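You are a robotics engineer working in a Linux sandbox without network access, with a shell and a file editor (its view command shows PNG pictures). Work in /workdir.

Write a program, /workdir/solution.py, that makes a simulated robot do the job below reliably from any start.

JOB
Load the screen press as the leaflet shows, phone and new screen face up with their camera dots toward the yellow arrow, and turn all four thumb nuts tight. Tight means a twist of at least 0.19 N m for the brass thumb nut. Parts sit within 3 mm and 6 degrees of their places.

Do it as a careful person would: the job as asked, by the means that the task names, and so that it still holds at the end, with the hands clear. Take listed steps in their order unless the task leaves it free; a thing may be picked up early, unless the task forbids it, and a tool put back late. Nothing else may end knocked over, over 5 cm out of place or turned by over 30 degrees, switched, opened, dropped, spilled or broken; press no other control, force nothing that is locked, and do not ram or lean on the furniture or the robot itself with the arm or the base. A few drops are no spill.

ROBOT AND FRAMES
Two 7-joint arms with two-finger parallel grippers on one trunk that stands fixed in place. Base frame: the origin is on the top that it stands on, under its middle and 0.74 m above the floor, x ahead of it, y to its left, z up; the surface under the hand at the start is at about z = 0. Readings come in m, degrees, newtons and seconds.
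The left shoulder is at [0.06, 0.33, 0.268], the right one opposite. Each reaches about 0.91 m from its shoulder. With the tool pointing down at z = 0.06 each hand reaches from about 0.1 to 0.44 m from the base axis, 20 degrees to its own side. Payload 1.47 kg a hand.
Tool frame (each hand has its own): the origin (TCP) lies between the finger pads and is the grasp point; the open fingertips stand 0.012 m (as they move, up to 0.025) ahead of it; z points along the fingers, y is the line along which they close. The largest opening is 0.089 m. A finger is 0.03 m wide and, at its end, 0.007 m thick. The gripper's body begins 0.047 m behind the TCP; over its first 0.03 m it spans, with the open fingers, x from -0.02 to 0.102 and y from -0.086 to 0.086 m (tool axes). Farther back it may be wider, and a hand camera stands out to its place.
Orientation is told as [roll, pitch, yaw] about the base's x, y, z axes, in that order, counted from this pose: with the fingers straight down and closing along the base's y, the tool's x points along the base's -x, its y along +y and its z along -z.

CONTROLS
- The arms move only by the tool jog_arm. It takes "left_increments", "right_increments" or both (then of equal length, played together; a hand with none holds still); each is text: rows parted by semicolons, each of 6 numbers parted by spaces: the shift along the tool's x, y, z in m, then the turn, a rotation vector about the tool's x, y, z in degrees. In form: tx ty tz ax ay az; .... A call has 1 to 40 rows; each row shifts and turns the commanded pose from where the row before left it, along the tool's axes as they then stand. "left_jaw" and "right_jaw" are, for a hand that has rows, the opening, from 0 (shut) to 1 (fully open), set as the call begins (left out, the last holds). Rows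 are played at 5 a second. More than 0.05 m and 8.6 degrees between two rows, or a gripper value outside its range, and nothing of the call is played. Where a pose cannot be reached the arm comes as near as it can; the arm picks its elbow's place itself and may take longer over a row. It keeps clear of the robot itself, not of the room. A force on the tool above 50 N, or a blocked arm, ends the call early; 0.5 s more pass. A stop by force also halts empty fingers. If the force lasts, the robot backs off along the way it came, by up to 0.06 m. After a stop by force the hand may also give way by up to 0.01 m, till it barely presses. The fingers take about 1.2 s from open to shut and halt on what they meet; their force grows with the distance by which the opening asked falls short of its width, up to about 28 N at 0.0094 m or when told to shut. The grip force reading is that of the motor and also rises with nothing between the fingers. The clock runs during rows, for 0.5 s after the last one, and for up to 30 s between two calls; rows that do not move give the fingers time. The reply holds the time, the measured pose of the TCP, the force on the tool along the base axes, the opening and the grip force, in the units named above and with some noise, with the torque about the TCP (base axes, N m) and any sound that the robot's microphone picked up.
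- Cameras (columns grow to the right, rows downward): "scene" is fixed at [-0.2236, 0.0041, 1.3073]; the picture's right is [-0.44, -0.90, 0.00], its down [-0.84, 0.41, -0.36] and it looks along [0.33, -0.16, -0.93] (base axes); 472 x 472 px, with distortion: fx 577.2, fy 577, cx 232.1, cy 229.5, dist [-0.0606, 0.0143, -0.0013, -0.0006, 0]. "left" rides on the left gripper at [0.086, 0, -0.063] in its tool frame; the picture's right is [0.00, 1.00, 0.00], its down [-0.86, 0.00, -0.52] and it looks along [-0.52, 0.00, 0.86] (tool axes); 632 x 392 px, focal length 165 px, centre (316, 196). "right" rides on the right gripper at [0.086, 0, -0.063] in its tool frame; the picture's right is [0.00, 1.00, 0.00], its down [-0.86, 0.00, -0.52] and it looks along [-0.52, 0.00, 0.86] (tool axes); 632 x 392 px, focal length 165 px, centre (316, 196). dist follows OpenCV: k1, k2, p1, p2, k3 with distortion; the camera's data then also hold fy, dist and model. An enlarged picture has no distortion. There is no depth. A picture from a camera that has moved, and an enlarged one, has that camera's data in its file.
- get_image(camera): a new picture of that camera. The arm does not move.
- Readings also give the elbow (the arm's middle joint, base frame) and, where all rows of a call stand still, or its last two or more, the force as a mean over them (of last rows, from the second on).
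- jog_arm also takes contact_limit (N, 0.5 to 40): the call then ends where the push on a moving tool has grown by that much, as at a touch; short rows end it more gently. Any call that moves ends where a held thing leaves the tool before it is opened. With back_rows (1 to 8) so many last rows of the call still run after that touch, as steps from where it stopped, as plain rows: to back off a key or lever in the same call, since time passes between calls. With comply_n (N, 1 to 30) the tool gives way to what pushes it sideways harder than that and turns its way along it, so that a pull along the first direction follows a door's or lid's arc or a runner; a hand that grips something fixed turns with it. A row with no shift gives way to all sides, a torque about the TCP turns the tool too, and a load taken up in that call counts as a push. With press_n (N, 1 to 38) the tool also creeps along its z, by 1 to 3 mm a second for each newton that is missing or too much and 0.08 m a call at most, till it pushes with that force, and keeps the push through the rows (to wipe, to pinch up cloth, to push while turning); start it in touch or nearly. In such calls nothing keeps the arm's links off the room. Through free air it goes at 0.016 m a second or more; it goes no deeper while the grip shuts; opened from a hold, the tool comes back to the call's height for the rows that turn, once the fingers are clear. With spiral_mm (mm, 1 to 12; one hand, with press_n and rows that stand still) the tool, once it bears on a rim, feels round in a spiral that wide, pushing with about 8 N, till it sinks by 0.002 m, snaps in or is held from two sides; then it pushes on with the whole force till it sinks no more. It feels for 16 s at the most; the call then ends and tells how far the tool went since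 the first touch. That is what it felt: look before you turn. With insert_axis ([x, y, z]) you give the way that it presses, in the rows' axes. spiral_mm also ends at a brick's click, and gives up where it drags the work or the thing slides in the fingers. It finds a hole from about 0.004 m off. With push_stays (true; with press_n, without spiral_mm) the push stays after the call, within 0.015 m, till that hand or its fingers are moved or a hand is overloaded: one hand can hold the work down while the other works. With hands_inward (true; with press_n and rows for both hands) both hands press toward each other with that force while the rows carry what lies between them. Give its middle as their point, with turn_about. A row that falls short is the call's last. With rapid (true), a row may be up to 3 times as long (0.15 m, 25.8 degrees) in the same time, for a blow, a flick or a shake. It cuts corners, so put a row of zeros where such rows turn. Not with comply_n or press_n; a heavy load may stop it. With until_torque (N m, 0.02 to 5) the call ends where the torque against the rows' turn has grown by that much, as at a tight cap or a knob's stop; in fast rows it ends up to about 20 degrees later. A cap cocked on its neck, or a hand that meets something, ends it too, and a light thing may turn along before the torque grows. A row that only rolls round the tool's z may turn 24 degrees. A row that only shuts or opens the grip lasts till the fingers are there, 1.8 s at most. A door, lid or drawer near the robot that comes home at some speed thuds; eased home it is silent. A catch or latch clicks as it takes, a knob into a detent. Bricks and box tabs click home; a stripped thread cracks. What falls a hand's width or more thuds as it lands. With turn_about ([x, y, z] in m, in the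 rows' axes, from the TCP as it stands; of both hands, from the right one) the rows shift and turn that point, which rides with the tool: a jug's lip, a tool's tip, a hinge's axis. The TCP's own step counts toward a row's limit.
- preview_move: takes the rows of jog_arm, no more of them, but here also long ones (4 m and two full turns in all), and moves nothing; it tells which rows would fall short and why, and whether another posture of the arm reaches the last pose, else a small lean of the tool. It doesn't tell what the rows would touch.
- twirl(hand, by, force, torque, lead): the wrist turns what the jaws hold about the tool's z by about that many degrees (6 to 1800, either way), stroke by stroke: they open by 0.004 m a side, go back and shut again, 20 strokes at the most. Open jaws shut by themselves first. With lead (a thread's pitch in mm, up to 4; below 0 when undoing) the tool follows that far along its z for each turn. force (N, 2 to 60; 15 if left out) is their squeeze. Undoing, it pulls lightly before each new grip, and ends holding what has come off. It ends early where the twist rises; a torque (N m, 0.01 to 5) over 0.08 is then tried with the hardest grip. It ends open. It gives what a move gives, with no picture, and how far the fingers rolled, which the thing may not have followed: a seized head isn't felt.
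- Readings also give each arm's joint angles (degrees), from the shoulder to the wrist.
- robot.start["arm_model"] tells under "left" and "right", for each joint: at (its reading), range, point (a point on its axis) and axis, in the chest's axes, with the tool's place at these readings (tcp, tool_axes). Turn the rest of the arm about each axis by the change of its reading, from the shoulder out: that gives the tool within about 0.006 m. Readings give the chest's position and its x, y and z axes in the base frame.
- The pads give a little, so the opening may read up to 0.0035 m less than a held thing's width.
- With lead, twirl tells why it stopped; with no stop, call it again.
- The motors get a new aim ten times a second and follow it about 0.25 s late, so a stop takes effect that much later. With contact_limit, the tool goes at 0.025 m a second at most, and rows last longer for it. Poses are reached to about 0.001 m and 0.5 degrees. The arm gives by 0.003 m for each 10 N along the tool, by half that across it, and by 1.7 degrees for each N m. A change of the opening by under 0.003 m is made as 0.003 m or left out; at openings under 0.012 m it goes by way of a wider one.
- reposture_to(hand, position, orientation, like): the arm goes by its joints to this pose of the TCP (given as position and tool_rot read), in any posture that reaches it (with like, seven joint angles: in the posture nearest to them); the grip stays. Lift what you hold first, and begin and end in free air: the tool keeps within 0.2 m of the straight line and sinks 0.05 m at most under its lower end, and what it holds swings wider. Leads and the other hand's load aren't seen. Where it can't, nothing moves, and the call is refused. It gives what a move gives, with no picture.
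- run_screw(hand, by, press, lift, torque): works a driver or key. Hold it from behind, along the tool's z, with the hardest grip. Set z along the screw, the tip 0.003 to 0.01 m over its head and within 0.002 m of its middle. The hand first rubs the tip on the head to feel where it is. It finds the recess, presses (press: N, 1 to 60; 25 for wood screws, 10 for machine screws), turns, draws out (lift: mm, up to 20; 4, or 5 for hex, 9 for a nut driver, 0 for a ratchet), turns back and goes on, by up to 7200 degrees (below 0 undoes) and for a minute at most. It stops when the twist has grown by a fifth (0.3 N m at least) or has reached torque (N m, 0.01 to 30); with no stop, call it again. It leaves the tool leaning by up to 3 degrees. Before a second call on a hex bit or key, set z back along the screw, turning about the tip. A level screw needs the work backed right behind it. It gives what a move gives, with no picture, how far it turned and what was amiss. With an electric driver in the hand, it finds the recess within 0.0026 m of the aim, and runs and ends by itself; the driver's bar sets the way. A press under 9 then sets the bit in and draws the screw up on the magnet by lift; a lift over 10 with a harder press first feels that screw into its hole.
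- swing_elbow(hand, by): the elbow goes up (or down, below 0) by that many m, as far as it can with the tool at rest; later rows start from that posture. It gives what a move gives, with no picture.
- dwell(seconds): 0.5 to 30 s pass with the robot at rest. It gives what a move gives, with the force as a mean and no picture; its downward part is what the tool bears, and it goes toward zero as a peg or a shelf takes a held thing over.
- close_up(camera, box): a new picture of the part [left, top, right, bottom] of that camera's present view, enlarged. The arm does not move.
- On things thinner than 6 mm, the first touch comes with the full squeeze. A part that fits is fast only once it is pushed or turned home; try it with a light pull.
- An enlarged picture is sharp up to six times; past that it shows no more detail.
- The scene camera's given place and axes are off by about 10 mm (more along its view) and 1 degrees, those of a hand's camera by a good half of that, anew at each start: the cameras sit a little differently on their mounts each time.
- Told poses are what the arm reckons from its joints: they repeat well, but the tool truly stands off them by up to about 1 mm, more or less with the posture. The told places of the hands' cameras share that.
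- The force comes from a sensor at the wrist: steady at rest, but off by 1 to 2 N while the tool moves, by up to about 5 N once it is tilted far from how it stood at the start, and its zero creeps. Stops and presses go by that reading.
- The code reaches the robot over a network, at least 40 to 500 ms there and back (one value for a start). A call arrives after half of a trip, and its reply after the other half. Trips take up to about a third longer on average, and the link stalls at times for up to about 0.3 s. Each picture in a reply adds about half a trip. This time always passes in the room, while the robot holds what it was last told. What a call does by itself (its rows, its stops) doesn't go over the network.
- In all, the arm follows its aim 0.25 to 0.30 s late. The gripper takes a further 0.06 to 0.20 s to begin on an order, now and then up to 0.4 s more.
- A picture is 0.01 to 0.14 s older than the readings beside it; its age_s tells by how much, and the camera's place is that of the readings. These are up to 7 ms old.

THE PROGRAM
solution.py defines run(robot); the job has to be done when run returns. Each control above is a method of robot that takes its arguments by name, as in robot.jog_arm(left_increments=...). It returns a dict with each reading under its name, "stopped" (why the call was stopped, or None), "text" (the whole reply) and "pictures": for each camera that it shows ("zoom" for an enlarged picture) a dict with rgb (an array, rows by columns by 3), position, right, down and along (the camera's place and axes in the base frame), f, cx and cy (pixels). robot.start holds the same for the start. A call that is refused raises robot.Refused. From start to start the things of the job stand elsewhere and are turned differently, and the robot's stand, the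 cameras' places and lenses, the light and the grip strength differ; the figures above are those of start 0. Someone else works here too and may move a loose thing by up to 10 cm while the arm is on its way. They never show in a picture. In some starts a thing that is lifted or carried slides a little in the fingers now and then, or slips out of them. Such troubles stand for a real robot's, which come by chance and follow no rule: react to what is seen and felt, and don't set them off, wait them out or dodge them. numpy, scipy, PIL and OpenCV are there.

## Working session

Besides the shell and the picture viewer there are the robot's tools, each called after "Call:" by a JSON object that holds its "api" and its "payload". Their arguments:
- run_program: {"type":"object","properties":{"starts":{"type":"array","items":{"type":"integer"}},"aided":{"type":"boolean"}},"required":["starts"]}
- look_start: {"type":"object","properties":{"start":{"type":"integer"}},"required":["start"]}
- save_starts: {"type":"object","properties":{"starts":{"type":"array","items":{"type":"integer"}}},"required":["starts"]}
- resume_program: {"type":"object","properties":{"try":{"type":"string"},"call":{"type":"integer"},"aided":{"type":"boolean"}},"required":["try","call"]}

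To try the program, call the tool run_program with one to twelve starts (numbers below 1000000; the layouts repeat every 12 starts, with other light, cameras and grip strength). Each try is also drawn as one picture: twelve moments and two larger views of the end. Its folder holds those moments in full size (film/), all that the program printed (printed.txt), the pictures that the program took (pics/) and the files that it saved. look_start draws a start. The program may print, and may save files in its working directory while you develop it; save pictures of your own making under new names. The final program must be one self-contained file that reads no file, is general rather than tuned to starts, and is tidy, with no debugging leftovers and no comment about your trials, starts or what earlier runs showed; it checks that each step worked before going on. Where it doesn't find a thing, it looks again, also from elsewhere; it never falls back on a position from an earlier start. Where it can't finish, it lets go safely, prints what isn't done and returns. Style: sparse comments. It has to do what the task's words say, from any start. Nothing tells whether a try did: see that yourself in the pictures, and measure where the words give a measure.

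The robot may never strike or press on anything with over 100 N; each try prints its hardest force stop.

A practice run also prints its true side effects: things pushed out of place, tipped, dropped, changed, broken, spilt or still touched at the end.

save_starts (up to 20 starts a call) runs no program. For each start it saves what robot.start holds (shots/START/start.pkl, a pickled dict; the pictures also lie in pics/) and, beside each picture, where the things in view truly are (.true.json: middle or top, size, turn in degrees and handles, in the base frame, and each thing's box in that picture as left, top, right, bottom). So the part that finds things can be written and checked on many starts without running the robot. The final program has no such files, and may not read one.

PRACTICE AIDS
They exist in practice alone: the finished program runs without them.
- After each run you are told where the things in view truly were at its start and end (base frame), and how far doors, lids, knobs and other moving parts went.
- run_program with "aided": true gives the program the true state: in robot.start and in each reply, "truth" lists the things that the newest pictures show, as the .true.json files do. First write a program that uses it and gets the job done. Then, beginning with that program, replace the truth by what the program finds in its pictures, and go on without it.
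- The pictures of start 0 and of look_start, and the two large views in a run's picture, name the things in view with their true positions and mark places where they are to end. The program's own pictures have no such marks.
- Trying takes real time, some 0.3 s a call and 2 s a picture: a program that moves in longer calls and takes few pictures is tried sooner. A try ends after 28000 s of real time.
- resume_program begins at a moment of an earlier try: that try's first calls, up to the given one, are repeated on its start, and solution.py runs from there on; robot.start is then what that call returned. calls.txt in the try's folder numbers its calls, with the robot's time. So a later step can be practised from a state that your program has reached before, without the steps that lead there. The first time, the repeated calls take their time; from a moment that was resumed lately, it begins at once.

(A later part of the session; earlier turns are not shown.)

```bash
cd /workdir; ls runs | tail -30; cat src/dev.py; cat dev/column.py; grep -l refused runs/048*/log.txt
```

```text
046_start300
046_start301
046_start302
046_start303
046_start304
046_start305
046_start306
046_start307
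046_start308
046_start309
046_start310
046_start311
047_start112
047_start136
047_start226
047_start302
047_start304
047_start309
048_start312
048_start313
048_start314
048_start315
048_start316
048_start317
048_start318
048_start319
048_start320
048_start321
048_start322
048_start323


import pickle, time, types, sys, base64, zlib
REFUSAL = 200
np.set_printoptions(precision=4, suppress=True, linewidth=200)
LOG, HARNESS = [], []
def log(*a):
    LOG.append(' '.join(map(str, a)))
    if str(a[0]) == 'LOST' and not HARNESS: print(*a)
KEPT, SNAPS, TAG, CALLS, STATE = [], {}, [''], [0], None
def keep(view):
    if TAG[0] is not None: KEPT.append(dict(n=len(KEPT), call=CALLS[0], tag=TAG[0], arm=view.eye.arm.name, rgb=cv2.imencode('.png', view.rgb)[1].tobytes(), f=view.f, centre=view.centre, told=view.told, tool=(*view.tool, view.opening), offset=view.eye.offset.copy(), truth=getattr(view.eye, 'truth', None), q=view.eye.arm.q))
def dump():
    open('log.txt', 'w').write('\n'.join(LOG) + '\n'); print(collections.Counter(l[8:50] for l in LOG if l.startswith('TROUBLE')))
    pickle.dump(KEPT, open('views.pkl', 'wb')); pickle.dump(SNAPS, open('snaps.pkl', 'wb'))
class Counted:
    def __init__(s, robot):
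        s.robot, s.Refused, s.start = robot, robot.Refused, robot.start
        if STATE: s.start = dict(pickle.loads(zlib.decompress(base64.b85decode(STATE)))['start'], **{k: v for k, v in robot.start.items() if k != 'pictures'})
    def __getattr__(s, name):
        def call(**k):
            CALLS[0] += 1
            r = getattr(s.robot, name)(**k)
            if r.get('stopped') and 'as was asked' not in r['stopped'] and 'spiral_mm' not in k and name != 'twirl': log('STOP', CALLS[0], name, r['stopped'][:200])
            for l in r['text'].split('\n'):
                if 'sound' in l or 'heard' in l or 'microphone' in l: log('SOUND', CALLS[0], l[:120])
            return r
        return call
BYNAME = {k.name: k for k in KINDS + (PRESS,)}
def pack(p): return p and (p.kind.name, p.p, p.R, p.match, p.tries, p.face_down)
def unpack(t):
    if t: p = Part(BYNAME[t[0]], t[1], t[2]); p.match = t[3]; p.tries = t[4] if len(t) > 4 else 0; p.face_down = len(t) > 5 and t[5]; return p
def snapshot(job):
    start = {'pictures': {}}
    for a in job.arms:
        pic = job.robot.start['pictures'][a.name]
        start.update({k: v for k, v in a.reply.items() if k.startswith(a.name)})
        start['pictures'][a.name] = dict(pic, rgb=np.zeros_like(pic['rgb'][:1, :1]))
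    SNAPS[CALLS[0]] = dict(start=start, n=len(job.fitted), fitted=[job.places.index(p) for p in job.fitted], rests=[pack(p) for p in job.rests], doubt=job.in_doubt, loose=[pack(p) for p in job.loose], leaflet=job.room.leaflet, last={k.name: p for k, p in job.last_seen.items()}, clues=[(c.kind.name, *c[1:]) for c in job.clues], places=[pack(p) for p in job.places], call=CALLS[0],
        arms=[dict(press=pack(a.press), jaw=a.jaw, marks=a.marks.patches, eye={k: v for k, v in vars(a.eye).items() if k not in ('arm', 'truth')}) for a in job.arms])
def restore(job):
    if not STATE: return False
    s = pickle.loads(zlib.decompress(base64.b85decode(STATE)))
    job.places = [unpack(p) for p in s['places']]
    job.fitted, job.rests, job.in_doubt = [job.places[k] for k in s['fitted']], [unpack(p) for p in s['rests']], s['doubt']
    job.loose, job.room.leaflet, CALLS[0] = [unpack(p) for p in s['loose']], s['leaflet'], s['call']
    job.last_seen, job.clues = {BYNAME[k]: p for k, p in s['last'].items()}, [Clue(BYNAME[c[0]], *c[1:]) for c in s['clues']]
    for a, d in zip(job.arms, s['arms']): a.press, a.jaw = unpack(d['press']), d['jaw']; vars(a.eye).update(d['eye']); a.marks = Marks.__new__(Marks); a.marks.patches = d['marks']
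    for k in s['views']:
        p, R = k['told']
        v = View(dict(rgb=cv2.imdecode(np.frombuffer(k['rgb'], np.uint8), 1), f=k['f'], cx=k['centre'][0] + .5, cy=k['centre'][1] + .5, position=p, right=R[:, 0], down=R[:, 1], along=R[:, 2]), getattr(job, k['arm']).eye)
        KEPT[-1]['tag'] = 'survey'; job.overview.append(v)
    return True

def work(self):
    self.persist(self.survey)
    rounds = [p for p in self.loose if p.kind.round]
    part = min(rounds, key=lambda p: trunk_distance(p.p * [1, 1, 0]))
    kind, where = part.kind, part.p.copy()
    self.places = [p for p in self.places if p.kind is kind]
    for _ in range(2):
        near = [p for p in self.loose if np.linalg.norm((p.p - where)[:2]) < .02]
        if not near: print('NOT FOUND'); return
        self.mislay(near[0], '%s'); n = len(KEPT)
        self.persist(self.follow_up, self.clues[0]); self.clues = []
        print(kind.name, where.round(4), 'views', len(KEPT) - n, [(p.p.round(4), round(p.match, 2)) for p in self.loose if np.linalg.norm((p.p - where)[:2]) < .02])
    for k in range(4):
        near = [p for p in self.loose if np.linalg.norm((p.p - where)[:2]) < .02]
        try:
            self.clear_away(near[0]); print('picked at try', k); return
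        except Trouble as e:
            print(e); self.recover(e)
            while self.clues and self.lacks(kind): self.follow_up(self.clues[0])
Job.work = work
runs/048_start312/log.txt
runs/048_start313/log.txt
runs/048_start314/log.txt
runs/048_start315/log.txt
runs/048_start316/log.txt
runs/048_start318/log.txt
runs/048_start319/log.txt
runs/048_start320/log.txt
runs/048_start321/log.txt
runs/048_start323/log.txt
```

```bash
cd /workdir; sed -n 1,540p src/e_job.py
```

```text
# ---------------------------------------------------------------- grips

Approach = collections.namedtuple('Approach', 'arm p R opening q')
GRIP_HEIGHTS = {PEG: .015, SLEEVE: .014, NUT: .005}
SHIFTS = 0, .012, -.012, .024, -.024, .036, -.036
SMALL_LEANS, LARGE_LEANS = (5, -5, 9, -9), (0, 9, -9, 20, -20, 28, -30, -42, -55, -62)
FINGER, PAD_LENGTH, THIN = .03, .036, .005
HAND_BOXES = np.array([[[0, 0, -.06], [.022, .052, .018]], [[0, 0, -.15], [.034, .052, .06]],
                       [[.085, 0, -.088], [.02, .018, .038]], [[-.03, 0, -.1], [.025, .015, .02]]])


def lowest_point(pose, opening):
    return (pose.p + finger_points(opening) @ pose.R.T)[:, 2].min()


def span(held):
    """The width of a part between the fingers."""
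    return np.ptp(held.at(held.kind.hull)[:, 1])


def bites(held, least=.0022):
    """Whether the pads reach far enough over the flanks of a part between them, or over its faces."""
    kind, P = held.kind, held.at(held.kind.flanks)
    depths = np.minimum(tip_depth(span(held)) - P[..., 2], FINGER / 2 - np.abs(P[..., 0])).max(1)
    if abs(held.R[1, 2]) > .8:
        return depths.max() + kind.round * kind.width / 4 > least
    return depths.min() > min(least, kind.height / 4) and tip_depth(span(held)) - P[..., 2].max(1).min() < PAD_LENGTH


def squared(held):
    """A part as the closing fingers line it up."""
    x, y, z = held.R.T
    if not held.kind.round:
        return Part(held.kind, held.p * [1, 0, 1], Rotation.align_vectors(x * [1, 0, 1], x)[0].as_matrix() @ held.R)
    if abs(z[1]) > .7:
        y, z = np.array([1, 0, 0]), np.array([0, np.sign(z[1]), 0])
    else:
        y, z = np.array([0, 1, 0]), unit(z * [1, 0, 1])
    return Part(held.kind, held.p * [1, 0, 1], np.array([np.cross(y, z), y, z], float).T)


def grip_pose(part, R, aim, corner, floor):
    """The pose that brings the closed fingertips, `corner` off their middle, to a point, or as near as the floor allows."""
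    width = span(part.seen_from(Pose(aim, R)))
    p = aim - R @ [corner, 0, tip_depth(width)]
    return Pose(p + max(0, floor + .0007 - lowest_point(Pose(p, R), width)) * UP, R)


def plain_grips(part, leans, floor):
    """Poses, each with a cost, for gripping a part that is more or less the right way up."""
    kind, axis = part.kind, heading(part.R[:, 0])
    height = GRIP_HEIGHTS.get(kind, min(.001, kind.height - .0037)) - kind.height / 2
    sides = range(0, 360, 15) if kind.round else (axis, axis + 180)
    shifts = SHIFTS if part.astray and not kind.round else (0,)
    roll = 0 if kind.round else math.degrees(math.asin(np.clip(part.R[2, 1], -1, 1)))
    shares = (0,) if abs(roll) < 3 else (0, .3, .65, 1) if abs(roll) < 55 else ()
    for side, lean, shift, share in itertools.product(sides, leans, shifts, shares):
        slope = Rotation.align_vectors(turn(part.R[:, 0], -share * roll) @ part.R[:, 2], UP)[0].as_matrix()
        R = tool_axes(side, lean) if kind.round else slope @ tool_axes(side, lean)
        corner = .012 * np.clip(lean / 35, -1, 1) if abs(lean) > 10 else .007 * (kind is SLEEVE)
        aim = part.at([shift, 0, height]) + R[:, 2] * kind.width / 2 * abs(level(share * roll)[1])
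        slant = abs(share * roll) / 8 + max(0, abs(share * roll) - 7) / 3 * (kind.height < THIN)
        yield abs(lean) / 10 + abs(shift) * 80 + slant, grip_pose(part, R, aim, corner, floor)


def pinches(part):
    """Grips from its upper edge across the thickness of a flat part that leans steeply."""
    kind, down = part.kind, -part.R[:, 1] * np.sign(part.R[2, 1])
    for shift, x in itertools.product(SHIFTS, (part.R[:, 0], -part.R[:, 0])) if down[2] < -.47 and not kind.round else ():
        p = part.at([shift, 0, 0]) + (.012 - kind.width / 2 - tip_depth(kind.height)) * down
        yield abs(shift) * 80 + 10 * (1.3 + down[2]), Pose(p, np.array([x, np.cross(down, x), down]).T)


def low_grip(part, side, lean, ahead, depth):
    """A pose with the lowest point of the fingertips `ahead` of a part's middle and up to `depth` under it."""
    aim = part.p + ahead * level(side) - depth * UP
    return grip_pose(part, tool_axes(side, lean), aim, FINGER / 2 * np.sign(lean), part.foot)


def righting_grips(part):
    """Slanting grips by which a toppled part can be given a quarter turn toward standing, and be set down so."""
    turns = range(0, 360, 15) if part.R[2, 2] < -.7 else (0,) if part.kind in (PEG, NUT) else (0, 180)
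    for rising, lean in itertools.product(heading(part.R[:, 2]) + np.array(turns), (35, -55)):
        end = ((part.at(part.kind.hull) - part.p) @ level(rising)).min()
        aheads = end + FINGER * math.cos(math.radians(lean)) + np.arange(.001, -.009, -.001)
        poses = (low_grip(part, rising + 180 * (lean < 0), lean, ahead * np.sign(lean), .02) for ahead in aheads)
        yield from ((0, pose) for pose in itertools.islice((pose for pose in poses if bites(part.seen_from(pose))), 1))


def lifting_grips(part):
    """Grips, across it or from end to end, by which a toppled part can be taken out of a tight spot."""
    turns = range(0, 360, 30 if part.R[2, 2] < -.7 else 90)
    for angle, lean, ahead in itertools.product(turns, (0, 15, -15, 30, -30, -45, -58), (0, .006, -.006, .012, -.012, .019, -.019)):
        yield abs(lean) / 15 + abs(ahead) * 100 + (angle % 180 > 0), low_grip(part, heading(part.R[:, 2]) + angle, lean, ahead, .006)


def pushes(part, stroke, floor):
    """Poses, each with a cost, with the shut fingertips behind a part that is to make a stroke."""
    way = unit(stroke)
    line = part.p - np.outer(np.arange(.08, 0, -.001), way - part.R[:, 2] * (way @ part.R[:, 2]) * (not part.kind.round))
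    edge = line[np.argmax(part.distance(line) < .0005)]
    edge[2] = max(floor + .0005, part.foot if part.kind.round else edge[2] - part.kind.height / 2 - .003)
    for side in heading(way) + np.arange(0, 360, 90) if part.kind.round or np.abs(way @ part.R).max() > .85 else ():
        poses = (Pose(edge + tip_depth(0) * UP - back * way, tool_axes(side)) for back in np.arange(.009, .04, .001))
        yield from itertools.islice(((0, pose) for pose in poses if finger_room(pose, 0, [part]) > .002), 1)


def touches(part, stroke):
    """Poses, each with a cost, with the shut fingertips on top of a part, best near the edge that leads in a stroke."""
    kind, way = part.kind, unit(stroke) @ part.R
    lead = np.clip(2 * way, -1, 1) * [.024, max(0, kind.width / 2 - .011), 0] * (not kind.round)
    for share, side, lean in itertools.product((1, .5, 0), range(0, 360, 30), (0, -25, -50)):
        R = tool_axes(heading(part.R[:, 0]) + side, lean)
        column = part.at(share * lead) + np.outer(np.arange(.03, 0, -.001), UP)
        top = column[np.argmax(part.distance(column) < .0005)]
        for corner in (-FINGER / 2,) if lean else (0, -.01, .01):
            cost = abs(lean) / 10 + abs(corner) * 100 + abs(level(side)[1]) - 3 * share
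            yield cost, Pose(top - R @ [corner, 0, tip_depth(0)], R)


def edge_first(target, held):
    """The pose of a flat part, rolled onto one edge as far as that keeps the tool upright which holds it aslant."""
    roll = min(range(-32, 33, 4), key=lambda roll: (turn([1, 0, 0], roll) @ held.R.T)[2, 2])
    return Part(held.kind, target.p + abs(level(roll)[1]) * held.kind.width / 2 * UP, target.R @ turn([1, 0, 0], roll))


def way_up(p, R):
    """The direction from which open fingers slide past a part: the steepest one, unless the robot's base is in the way."""
    return -R[:, 2] if trunk_distance(p + .025 * UP) < .02 else unit(UP - R[:, 1] * R[2, 1])


def above(p, R, by=.025):
    return p + by * way_up(p, R)


def hover_over(p, R, height=None):
    """Where the tool waits for a pose: a little above it, and from there up the way the fingers lean, by 30 degrees at most."""
    near, back, height = above(p, R), -R[:, 2] * [1, 1, 0], height or max(HOVER, p[2] + .055)
    return near + (height - near[2]) * (UP + back / max(-R[2, 2], 1.7 * np.linalg.norm(back)))


def finger_room(pose, opening, parts):
    """The least distance between a hand and some parts."""
    parts = [part for part in parts if np.linalg.norm(part.p - pose.p) < .25]
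    P = pose.p + np.r_[finger_points(opening), body_points(opening)] @ pose.R.T
    gaps = [part.distance(P).min() for part in parts]
    for part in parts:
        if part.kind.round and part.top > .02:
            gaps.append(box_distance((part.at(part.kind.hull[::4]) - pose.p)[:, None] @ pose.R, *HAND_BOXES.swapaxes(0, 1)).min())
    return min(gaps, default=1.)


def baseline(views):
    """The greatest distance between the cameras of some views."""
    return max((np.linalg.norm(a.p - b.p) for a, b in itertools.combinations(views, 2)), default=0)


def zoom_for(kind, near):
    return (3.6 if near else 2.4) if kind.round else (1.2 if near else 1.7)


class Hand(Arm):
    """An arm with its camera, its own measure of the press, and the part that it holds, in the tool's frame."""

    def __init__(self, robot, name, room):
        super().__init__(robot, name, room)
        self.eye = Eye(self)
        self.usual, self.unusual = (PLAIN, FOLDED) if name == 'left' else (FOLDED, PLAIN)
        self.press = self.marks = self.held = self.first_sight = None

    def hold(self, part):
        self.held = part
        self.load = np.empty((0, 3)) if part is None else part.at(part.kind.hull[::3])

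    def approach(self, pose, opening, wrists):
        """The way down to a pose; or None."""
        p, R = pose
        q = self.posture([Pose(at, R) for at in (hover_over(p, R), above(p, R), p)], wrists, opening)
        return None if q is None else Approach(self, p, R, opening, q)

    def effort(self, pose):
        """A cost for rolling far, and for coming near the end of the last joint."""
        joint = wrap(self.last_joint(self.polar(pose)))
        return abs(joint - self.q[6]) / 200 + max(0, abs(joint) - 90) / 50

    def second_sight(self, at, zoom):
        """A view with the hand rolled aside, if there is room for that."""
        start, toward = self.polar(self.pose), np.copysign(1, self.q[6]) * SENSE[self.name]
        for roll in toward * np.array([80, -80, 50, -50]):
            stops = [start, start + [0, 0, 0, roll, 0, 0]]
            gaps = self.gaps(stops)
            if gaps.min() > min(.006, gaps[0] - .001) and self.can_follow(*self.path(stops, 3)):
                self.roll(-roll)
                return [self.eye.look(at, zoom)]
        return []

    def sight_held(self):
        """The held part as the camera shows it now, in the tool's frame."""
        kind = self.held.kind
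        view = self.eye.look(self.held.within(self).p, zoom_for(kind, True))
        guess = self.held.within(view.tool)
        seen = max((fit(Part(kind, guess.p - sag * UP, guess.R), [view], reach, (.004, .0008, .004, 0, .04, .01), self.R)
                    for reach, sag in ((.003, 0), (.003, .003), (.003, .006), (.009, 0))), key=lambda part: part.match)
        held = seen.seen_from(view.tool)
        held.match = seen.match
        log('   held', ((held.p - self.held.p) * 1e3).round(1), Rotation.from_matrix(held.R @ self.held.R.T).as_rotvec(degrees=True).round(1), round(held.match, 2), self.opening)  #DEV
        KEPT[-1]['held'] = (self.held.kind.name, self.held.p, self.held.R)  #DEV
        return held

    def grips_still(self):
        self.rest()
        return self.opening > self.jaw + .0022

    def allow_for(self, before, now, least):
        """Shift the held part along its length by the difference of two sights, if that is large and clear."""
        shift = (now.p - before.p) @ self.held.R[:, 0]
        if now.match < .58 or abs(shift) < least:
            return False
        log('SLID', (shift * 1e3).round(1), least)  #DEV
        self.hold(Part(now.kind, self.held.at([shift, 0, 0]), self.held.R))
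        self.first_sight = now
        return True

    def has_slid(self):
        if self.held.kind.round:
            return False
        clear = self.first_sight.match > .55
        return self.allow_for(self.first_sight if clear else self.held, self.sight_held(), .002 if clear else .004)

    def feel_down(self, p, R, force=3, step=.03):
        """Go toward a pose; tells whether something was met on the way."""
        return bool(self.move(p, R, step, contact_limit=force, rest=0))

    def rise(self):
        """Leave the parts below by the way of the approach, first drawing a load away from what overhangs it."""
        if self.p[2] > HOVER - .005:
            return
        p, R = above(*self.pose, .007), self.R
        if self.held and not self.held.kind.round:
            def room(shift):
                path = np.linspace(p + shift, hover_over(p + shift, R), 12)
                return min(self.distance(path[:, None] + self.load @ R.T).min(), .008)

            shift = max((d * level(heading(R[:, 0])) for d in (0, .01, -.01, .02, -.02, .03, -.03)), key=room)
            if shift.any():
                self.move(p, R)
                self.move(p + shift, R, contact_limit=5)
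        near, top = above(self.p, R), hover_over(self.p, R)
        places = [above(self.p, R, .008), *np.linspace(near, top, int(np.linalg.norm(top - near) / .03) + 2)]
        if self.follow(places, [R] * len(places))['stopped']:
            raise Trouble(self.reply['stopped'])

    def release(self, opening):
        self.grip(opening)
        self.hold(None)
        self.rise()


# ---------------------------------------------------------------- the job

def places():
    """Where the parts belong, in the frame of the press and in the order of the leaflet."""
    yield from (Part(PEG, hole + (PEG.height / 2 - .01) * UP) for hole in HOLES)
    top = 0
    for kind in SHEETS:
        yield Part(kind, (top + kind.height / 2) * UP)
        top += kind.height
    yield from (Part(SLEEVE, stud + SLEEVE.height / 2 * UP) for stud in STUDS)
    yield from (Part(BAR, [x, 0, top + BAR.height / 2], turn(UP, 90)) for x in STUDS[:2, 0])
    yield from (Part(NUT, stud + (top + BAR.height + NUT.height / 2) * UP) for stud in STUDS)
    yield Part(TOKEN, PIN + TOKEN.height / 2 * UP)


def supports(rest):
    """The two ribs that a flat part is laid out on, and the piece of tray under them."""
    apart, x = .03 if rest.kind is BAR else .042, rest.R[:, 0]
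    middle = rest.p * [1, 1, 0]
    ribs = [Part(RIB, middle + s * apart * x + RISER * UP, rest.R @ turn(UP, 90)) for s in (-1, 1)]
    return ribs + [Part(BOARD, middle + TRAY * UP, rest.R)] * (rest.kind is not BAR)


Clue = collections.namedtuple('Clue', 'kind p reach tries')
CLOSE, WIDE, PATIENCE = .07, .16, 10
OUTLOOKS = {'left': [(.28, -.08), (.35, .14), (.15, .12)],
            'right': [(.36, -.54), (.19, -.52), (.28, -.27), (.13, -.16)]}
GUIDE_TOPS = {PEG: BED, TOKEN: BED + .012, SLEEVE: STUD_TOP, BAR: STUD_TOP, NUT: STUD_TOP}
TWISTS = .27, .27, .27, .27, .25, .24, .23, .22
THREAD, SLIDE = .006, .007
MEETING, MEETING_HEADING = np.array([.29, -.15, .2]), 105


class Job:
    def __init__(self, robot):
        self.robot, self.room, self.random = robot, Room(), np.random.default_rng()
        self.left, self.right = self.arms = [Hand(robot, name, self.room) for name in SHOULDER]
        self.left.other, self.right.other = self.right, self.left
        self.places, self.fitted = list(places()), []
        self.overview, self.rests = [], []
        self.loose, self.clues, self.dismissed = [], [], []
        self.blocked, self.missed = [], []
        self.last_seen, self.searches, self.in_doubt = {}, collections.Counter(), False

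    @property
    def todo(self):
        return [place for place in self.places if place not in self.fitted]

    def lacks(self, kind):
        """How many parts of a kind are still to be found."""
        return sum(place.kind is kind for place in self.todo) - sum(part.kind is kind for part in self.loose)

    def hands_for(self, p):
        return sorted(self.arms, key=lambda arm: np.linalg.norm(p - SHOULDER[arm.name]) + .05 * (arm is self.right))

    def choices(self, p):
        """The hands and the postures of their wrists by which to work at a point, the handier ones first."""
        arms = self.hands_for(p)
        return [(arm, arm.usual) for arm in arms] + [(arm, arm.unusual) for arm in arms]

    def fixtures(self, arm):
        return [arm.press] + [part.within(arm.press) for part in [Part(STUD, stud) for stud in STUDS] + self.fitted]

    def obstacles(self, arm):
        return self.loose + self.fixtures(arm) + [part for rest in self.rests for part in supports(rest)]

    def landing(self, arm, place):
        """Where a part comes to rest when it is put in its place; a nut stops on the end of its thread."""
        target = place.within(arm.press)
        target.p[2] += THREAD * (place.kind is NUT)
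        return target

    # -------- looking round

    def survey(self):
        first = [View(self.robot.start['pictures'][arm.name], arm.eye) for arm in self.arms]
        self.room.leaflet = find_leaflet(first)
        for arm in self.arms:
            TAG[0] = 'survey'  #DEV
            views = [view for x, y in OUTLOOKS[arm.name] for view in self.look_from(arm, [x, y, .2], 0)]
            balance(arm.eye, views)
            self.overview += views
            self.measure_press(arm)
        for view in first + self.overview:
            view.correct()
        self.room.leaflet = find_leaflet(first)
        self.loose = recognise(self.overview, self.room, KINDS, self.fixtures(self.left))
        self.rests = [standing(part.kind, part.p, heading(part.R[:, 0])) for part in self.loose if not part.kind.round]
        log('survey', {kind.name: self.lacks(kind) for kind in KINDS if self.lacks(kind)})  #DEV

    def look_from(self, arm, p, side, at=None, zoom=1.6):
        pose = Pose(np.array(p, float), tool_axes(side))
        q = arm.posture([pose], arm.usual)
        if q is not None:
            arm.other.park()
            with contextlib.suppress(Unreachable):
                arm.travel(pose, q)
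                return [arm.eye.look(at, zoom)]
        return []

    def measure_press(self, arm):
        found = [pair[0] for pair in map(find_press, self.overview) if pair]
        press = arm.other.press or max(found, key=lambda part: part.match, default=None)
        if press is None:
            raise Trouble('the press is not to be seen')
        views, first = [], round((heading(arm.R[:, 0]) + SENSE[arm.name] * arm.q[6]) / 45)
        TAG[0] = 'press'  #DEV
        for count, k in enumerate(range(first - 4, first + 4)):
            aside = .04 * level(135 * k + 45)
            for shift in aside, -aside, .05 * level(-60 * SENSE[arm.name]):
                if len(views) <= count:
                    views += self.look_from(arm, press.p + shift + (.105 + .04 * (k % 2)) * UP, 45 * k, press.p, 1.8)
        arm.press = calibrate(arm.eye, views)
        arm.marks = Marks(arm.press, views)

    def press_stands(self, arm):
        """Whether one of the marks on the press is seen where it should be."""
        camera = arm.p + arm.R @ arm.eye.place
        TAG[0] = 'mark'  #DEV
        for mark in sorted((0, 1), key=lambda mark: np.linalg.norm(arm.marks.middle(arm.press, mark) - camera)):
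            if arm.marks.confirm(arm.eye.look(arm.marks.middle(arm.press, mark), 2.8), arm.press, mark):
                return True
        return False

    def find_press_again(self, arm):
        """Look at the press from several sides, and follow it if it has moved."""
        old = guess = arm.press
        TAG[0] = 'again'  #DEV
        for sides in (0, 180), (30, 150, 210, -30), (0, 180, 90, -90):
            views = [view for side in heading(guess.R[:, 0]) + np.array(sides)
                     for view in self.look_from(arm, guess.p + .15 * UP, side, guess.p + .06 * level(side), 1.7)]
            new = arm.marks.locate(views, guess) if views else Part(PRESS, guess.p, guess.R)
            log('PRESS', new.p, round(heading(new.R[:, 0]), 1), round(new.match, 2), len(views))  #DEV
            unmoved = np.abs(new.at(STUDS) - old.at(STUDS)).max() < .0012
            if new.match > (.3 if unmoved else .7):
                for hand in [] if unmoved else self.arms:
                    hand.press = hand.press.seen_from(old).within(new)
                return
            guess = new if new.match > .4 else guess
        raise Trouble('the press cannot be made out')

    def look_round(self, arm, p, side, height, offsets, zoom=1.6):
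        """A view of a point from about one side, with the hand at the first of some offsets that it can take."""
        for angle, offset in itertools.product(side + np.array([0, 35, -35]), offsets):
            view = self.look_from(arm, np.r_[p[:2], height] + offset * level(angle), angle, p, zoom)
            if view:
                return view
        return []

    def look_about(self, p, *stance):
        """Views of a point from three sides, by the nearer hand and, if that gets too few, by the other."""
        views = []
        for arm in self.hands_for(p):
            if len(views) < 2:
                sides = heading(p - SHOULDER[arm.name]) + self.random.uniform(-15, 15) + np.array([60, 180, 300])
                views += [view for side in sides for view in self.look_round(arm, p, side, *stance)]
        return views

    def look_across(self, p, views, zoom):
        """Add views of a point from any side that has room, for where a hand cannot get above it."""
        for arm, bearing, askew in itertools.product(self.hands_for(p), 30 * self.random.permutation(12), (120, -120)):
            spot = np.r_[p[:2], .18] + .13 * level(bearing)
            camera = spot + tool_axes(bearing + askew) @ arm.eye.place
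            if len(views) < 3 and self.room.shows(camera, p) and all(np.linalg.norm(view.p - camera) > .08 for view in views):
                views += self.look_from(arm, spot, bearing + askew, p, zoom)

    def is_new(self, part):
        """Whether a find is none of the known parts, and lies where a part can lie."""
        known = self.loose + self.dismissed + self.fixtures(self.left)
        return (min(self.room.distance(part.p), trunk_distance(part.p * [1, 1, 0])) > -.003
                and all(old.distance(part.p) > (.002 if old.kind is part.kind else -.001)
                        for old in known if old.kind is not STUD))

    def follow_up(self, clue):
        """Look where a part may be: a wide look gives closer clues, a close one gives the part."""
        kind, wide = clue.kind, clue.reach > CLOSE
        TAG[0] = ('search ' if wide else 'over ') + kind.name  #DEV
        zoom = 1.6 if wide else zoom_for(kind, False)
        views = [] if wide else self.look_about(clue.p, max(.13, clue.p[2] + .09), (0, -.04, .03, -.08), zoom)
        if baseline(views) < .08:
            views += self.look_about(clue.p * [1, 1, not wide], .18, (-.06, -.01, -.11, .04), zoom)
        if baseline(views) < .08:
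            self.look_across(clue.p * [1, 1, not wide], views, zoom)
        found = find_fallen(views, kind, clue.p, clue.reach, self.obstacles(self.left)) if views else []
        log(TAG[0], clue.p.round(3), len(views), 'call', CALLS[0], [(part.p.round(4), part.R[:, 2].round(2), round(part.match, 2), self.is_new(part), 'DOWN' * part.face_down) for part in found if part.match > .35])  #DEV
        self.clues = [other for other in self.clues if other is not clue]
        closer = []
        for part in found:
            if part.match < (.4 if wide else .5 if kind.round else .45) or not self.is_new(part):
                continue
            if wide and all(np.linalg.norm((part.p - other.p)[:2]) > .04 for other in closer):
                closer.append(Clue(kind, part.p, CLOSE, clue.tries))
            elif not wide and self.lacks(kind) > 0:
                part.tries = clue.tries
                self.loose.append(part)
        self.clues[:0] = closer

    def expect(self, kind, p, tries=0):
        """Note that a part should lie at a point, or else somewhere round it."""
        self.last_seen[kind] = p
        self.clues[:0] = [Clue(kind, p, reach, tries) for reach in (CLOSE, WIDE)]

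    def mislay(self, part, reason):
        """Stop trusting the pose of a part; returns the trouble to be raised."""
        self.loose.remove(part)
        self.expect(part.kind, part.p, part.tries)
        return Trouble(reason % part.kind.name)

    def search(self, kind):
        """Look for a missing part in the press, then all over the bench, beginning where one was last seen."""
        self.searches[kind] += 1
        if self.searches[kind] == 1:
            return self.audit()
        if self.searches[kind] == 3:
            self.dismissed = []
        if self.searches[kind] > 3:
            raise Hopeless('no %s is to be found where it can be gripped' % kind.name)
        start = self.last_seen.get(kind, HOME['right'])
        spots = [np.array([x, y, 0]) for x in (0, .19, .38) for y in np.arange(-.7, .5, .19)]
        spots.sort(key=lambda p: np.linalg.norm((p - start)[:2]))
        self.clues = [Clue(kind, p, WIDE, 0) for p in [start] + spots]

    # -------- planning

    def ranked(self, arm, options, wrists):
        """The ways to those of some (cost, pose, opening) that an arm can take, the cheaper ones first."""
        for _, (p, R), opening in sorted(options, key=lambda option: option[0] + arm.effort(option[1])):
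            if not any(way.arm is arm and np.linalg.norm(way.p - p) < .012 and angle_of(way.R.T @ R) < 6 for way in self.blocked):
                yield from filter(None, [arm.approach(Pose(p, R), opening, wrists)])

    def placings(self, arm, held, target, others, wrists):
        """The ways to bring a held part to a pose, those with most room for the fingers first."""
        kind, width, options = held.kind, span(held), []
        flips = (0, 180) if kind in (SLEEVE, TOKEN) or target.toppled else (0,)
        safe_fall = {PEG: .002, SLEEVE: .003}.get(target.upright and kind, .012)
        for angle, flip in itertools.product(range(0, 360, 10 if kind.round else 360 if kind.label else 180), flips):
            R = turn(UP, angle) @ target.R @ turn([0, 1, 0], flip) @ held.R.T
            fall = max(0, -lowest_point(Pose(target.p - R @ held.p, R), width))
            if R[2, 2] < -.4 and fall < safe_fall:
                pose = Pose(target.p - R @ held.p + fall * UP, R)
                gap = min(finger_room(pose, width + slack, others) for slack in (0, .005))
                if gap > .0008:
                    options.append((-min(gap, .007) * 3000, pose, width + .005))
        return self.ranked(arm, options, wrists)

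    def seatings(self, arm, held, place):
        """The ways to bring a held part to its place."""
        others = [part for part in self.fixtures(arm)[1:] if place.kind.round or part.kind.round]
        if abs(held.R[2, 2]) > .97 and abs(held.R[1, 2]) < .09:
            yield from self.placings(arm, held, self.landing(arm, place), others, arm.usual)

    def grips(self, arm, part, poses, wrists, least_gap):
        """The ways to grip a part by some (cost, pose). Poses like one that has missed come last."""
        others = [other for other in self.obstacles(arm) if other is not part and other.top > part.foot + .0015
                  and (part.astray or other.kind is not BOARD)]
        options = []
        for cost, pose in poses:
            held = part.seen_from(pose)
            if bites(held):
                gap, slack = max((min(finger_room(pose, span(held) + slack, others), slack / 2), slack)
                                 for slack in (.013, .008, .005)[:2 + part.astray])
                misses = sum((way.R[:, 1] @ pose.R[:, 1]) ** 4 * max(0, 1 - np.linalg.norm(way.p - pose.p) / .03) for way in self.missed)
                if gap > least_gap:
                    options.append((cost - gap * 1000 + 7 * misses, pose, span(held) + slack))
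        return self.ranked(arm, options, wrists)

    def floor_under(self, part):
        """How low the fingertips may go beside a part."""
        layers = [other.top for other in self.loose + self.fixtures(self.left)
                  if other.kind in (PRESS, *SHEETS) and other.top < part.foot + .0015 and other.covers(part)]
        return max([TRAY * (part.foot > TRAY / 2)] + layers)

    def grip_plans(self, part, place):
        """The ways to grip a part: first those by which it can go straight to its place, or can be stood up."""
        choices, floor = self.choices(part.p), self.floor_under(part)
        if not part.toppled:
            for leans, (arm, wrists) in itertools.product([(0,), SMALL_LEANS], choices[:3]):
                for way in itertools.islice(self.grips(arm, part, plain_grips(part, leans, floor), wrists, .002), 8):
                    if not place or any(self.seatings(arm, squared(part.seen_from(way)), place)):
                        yield way
```

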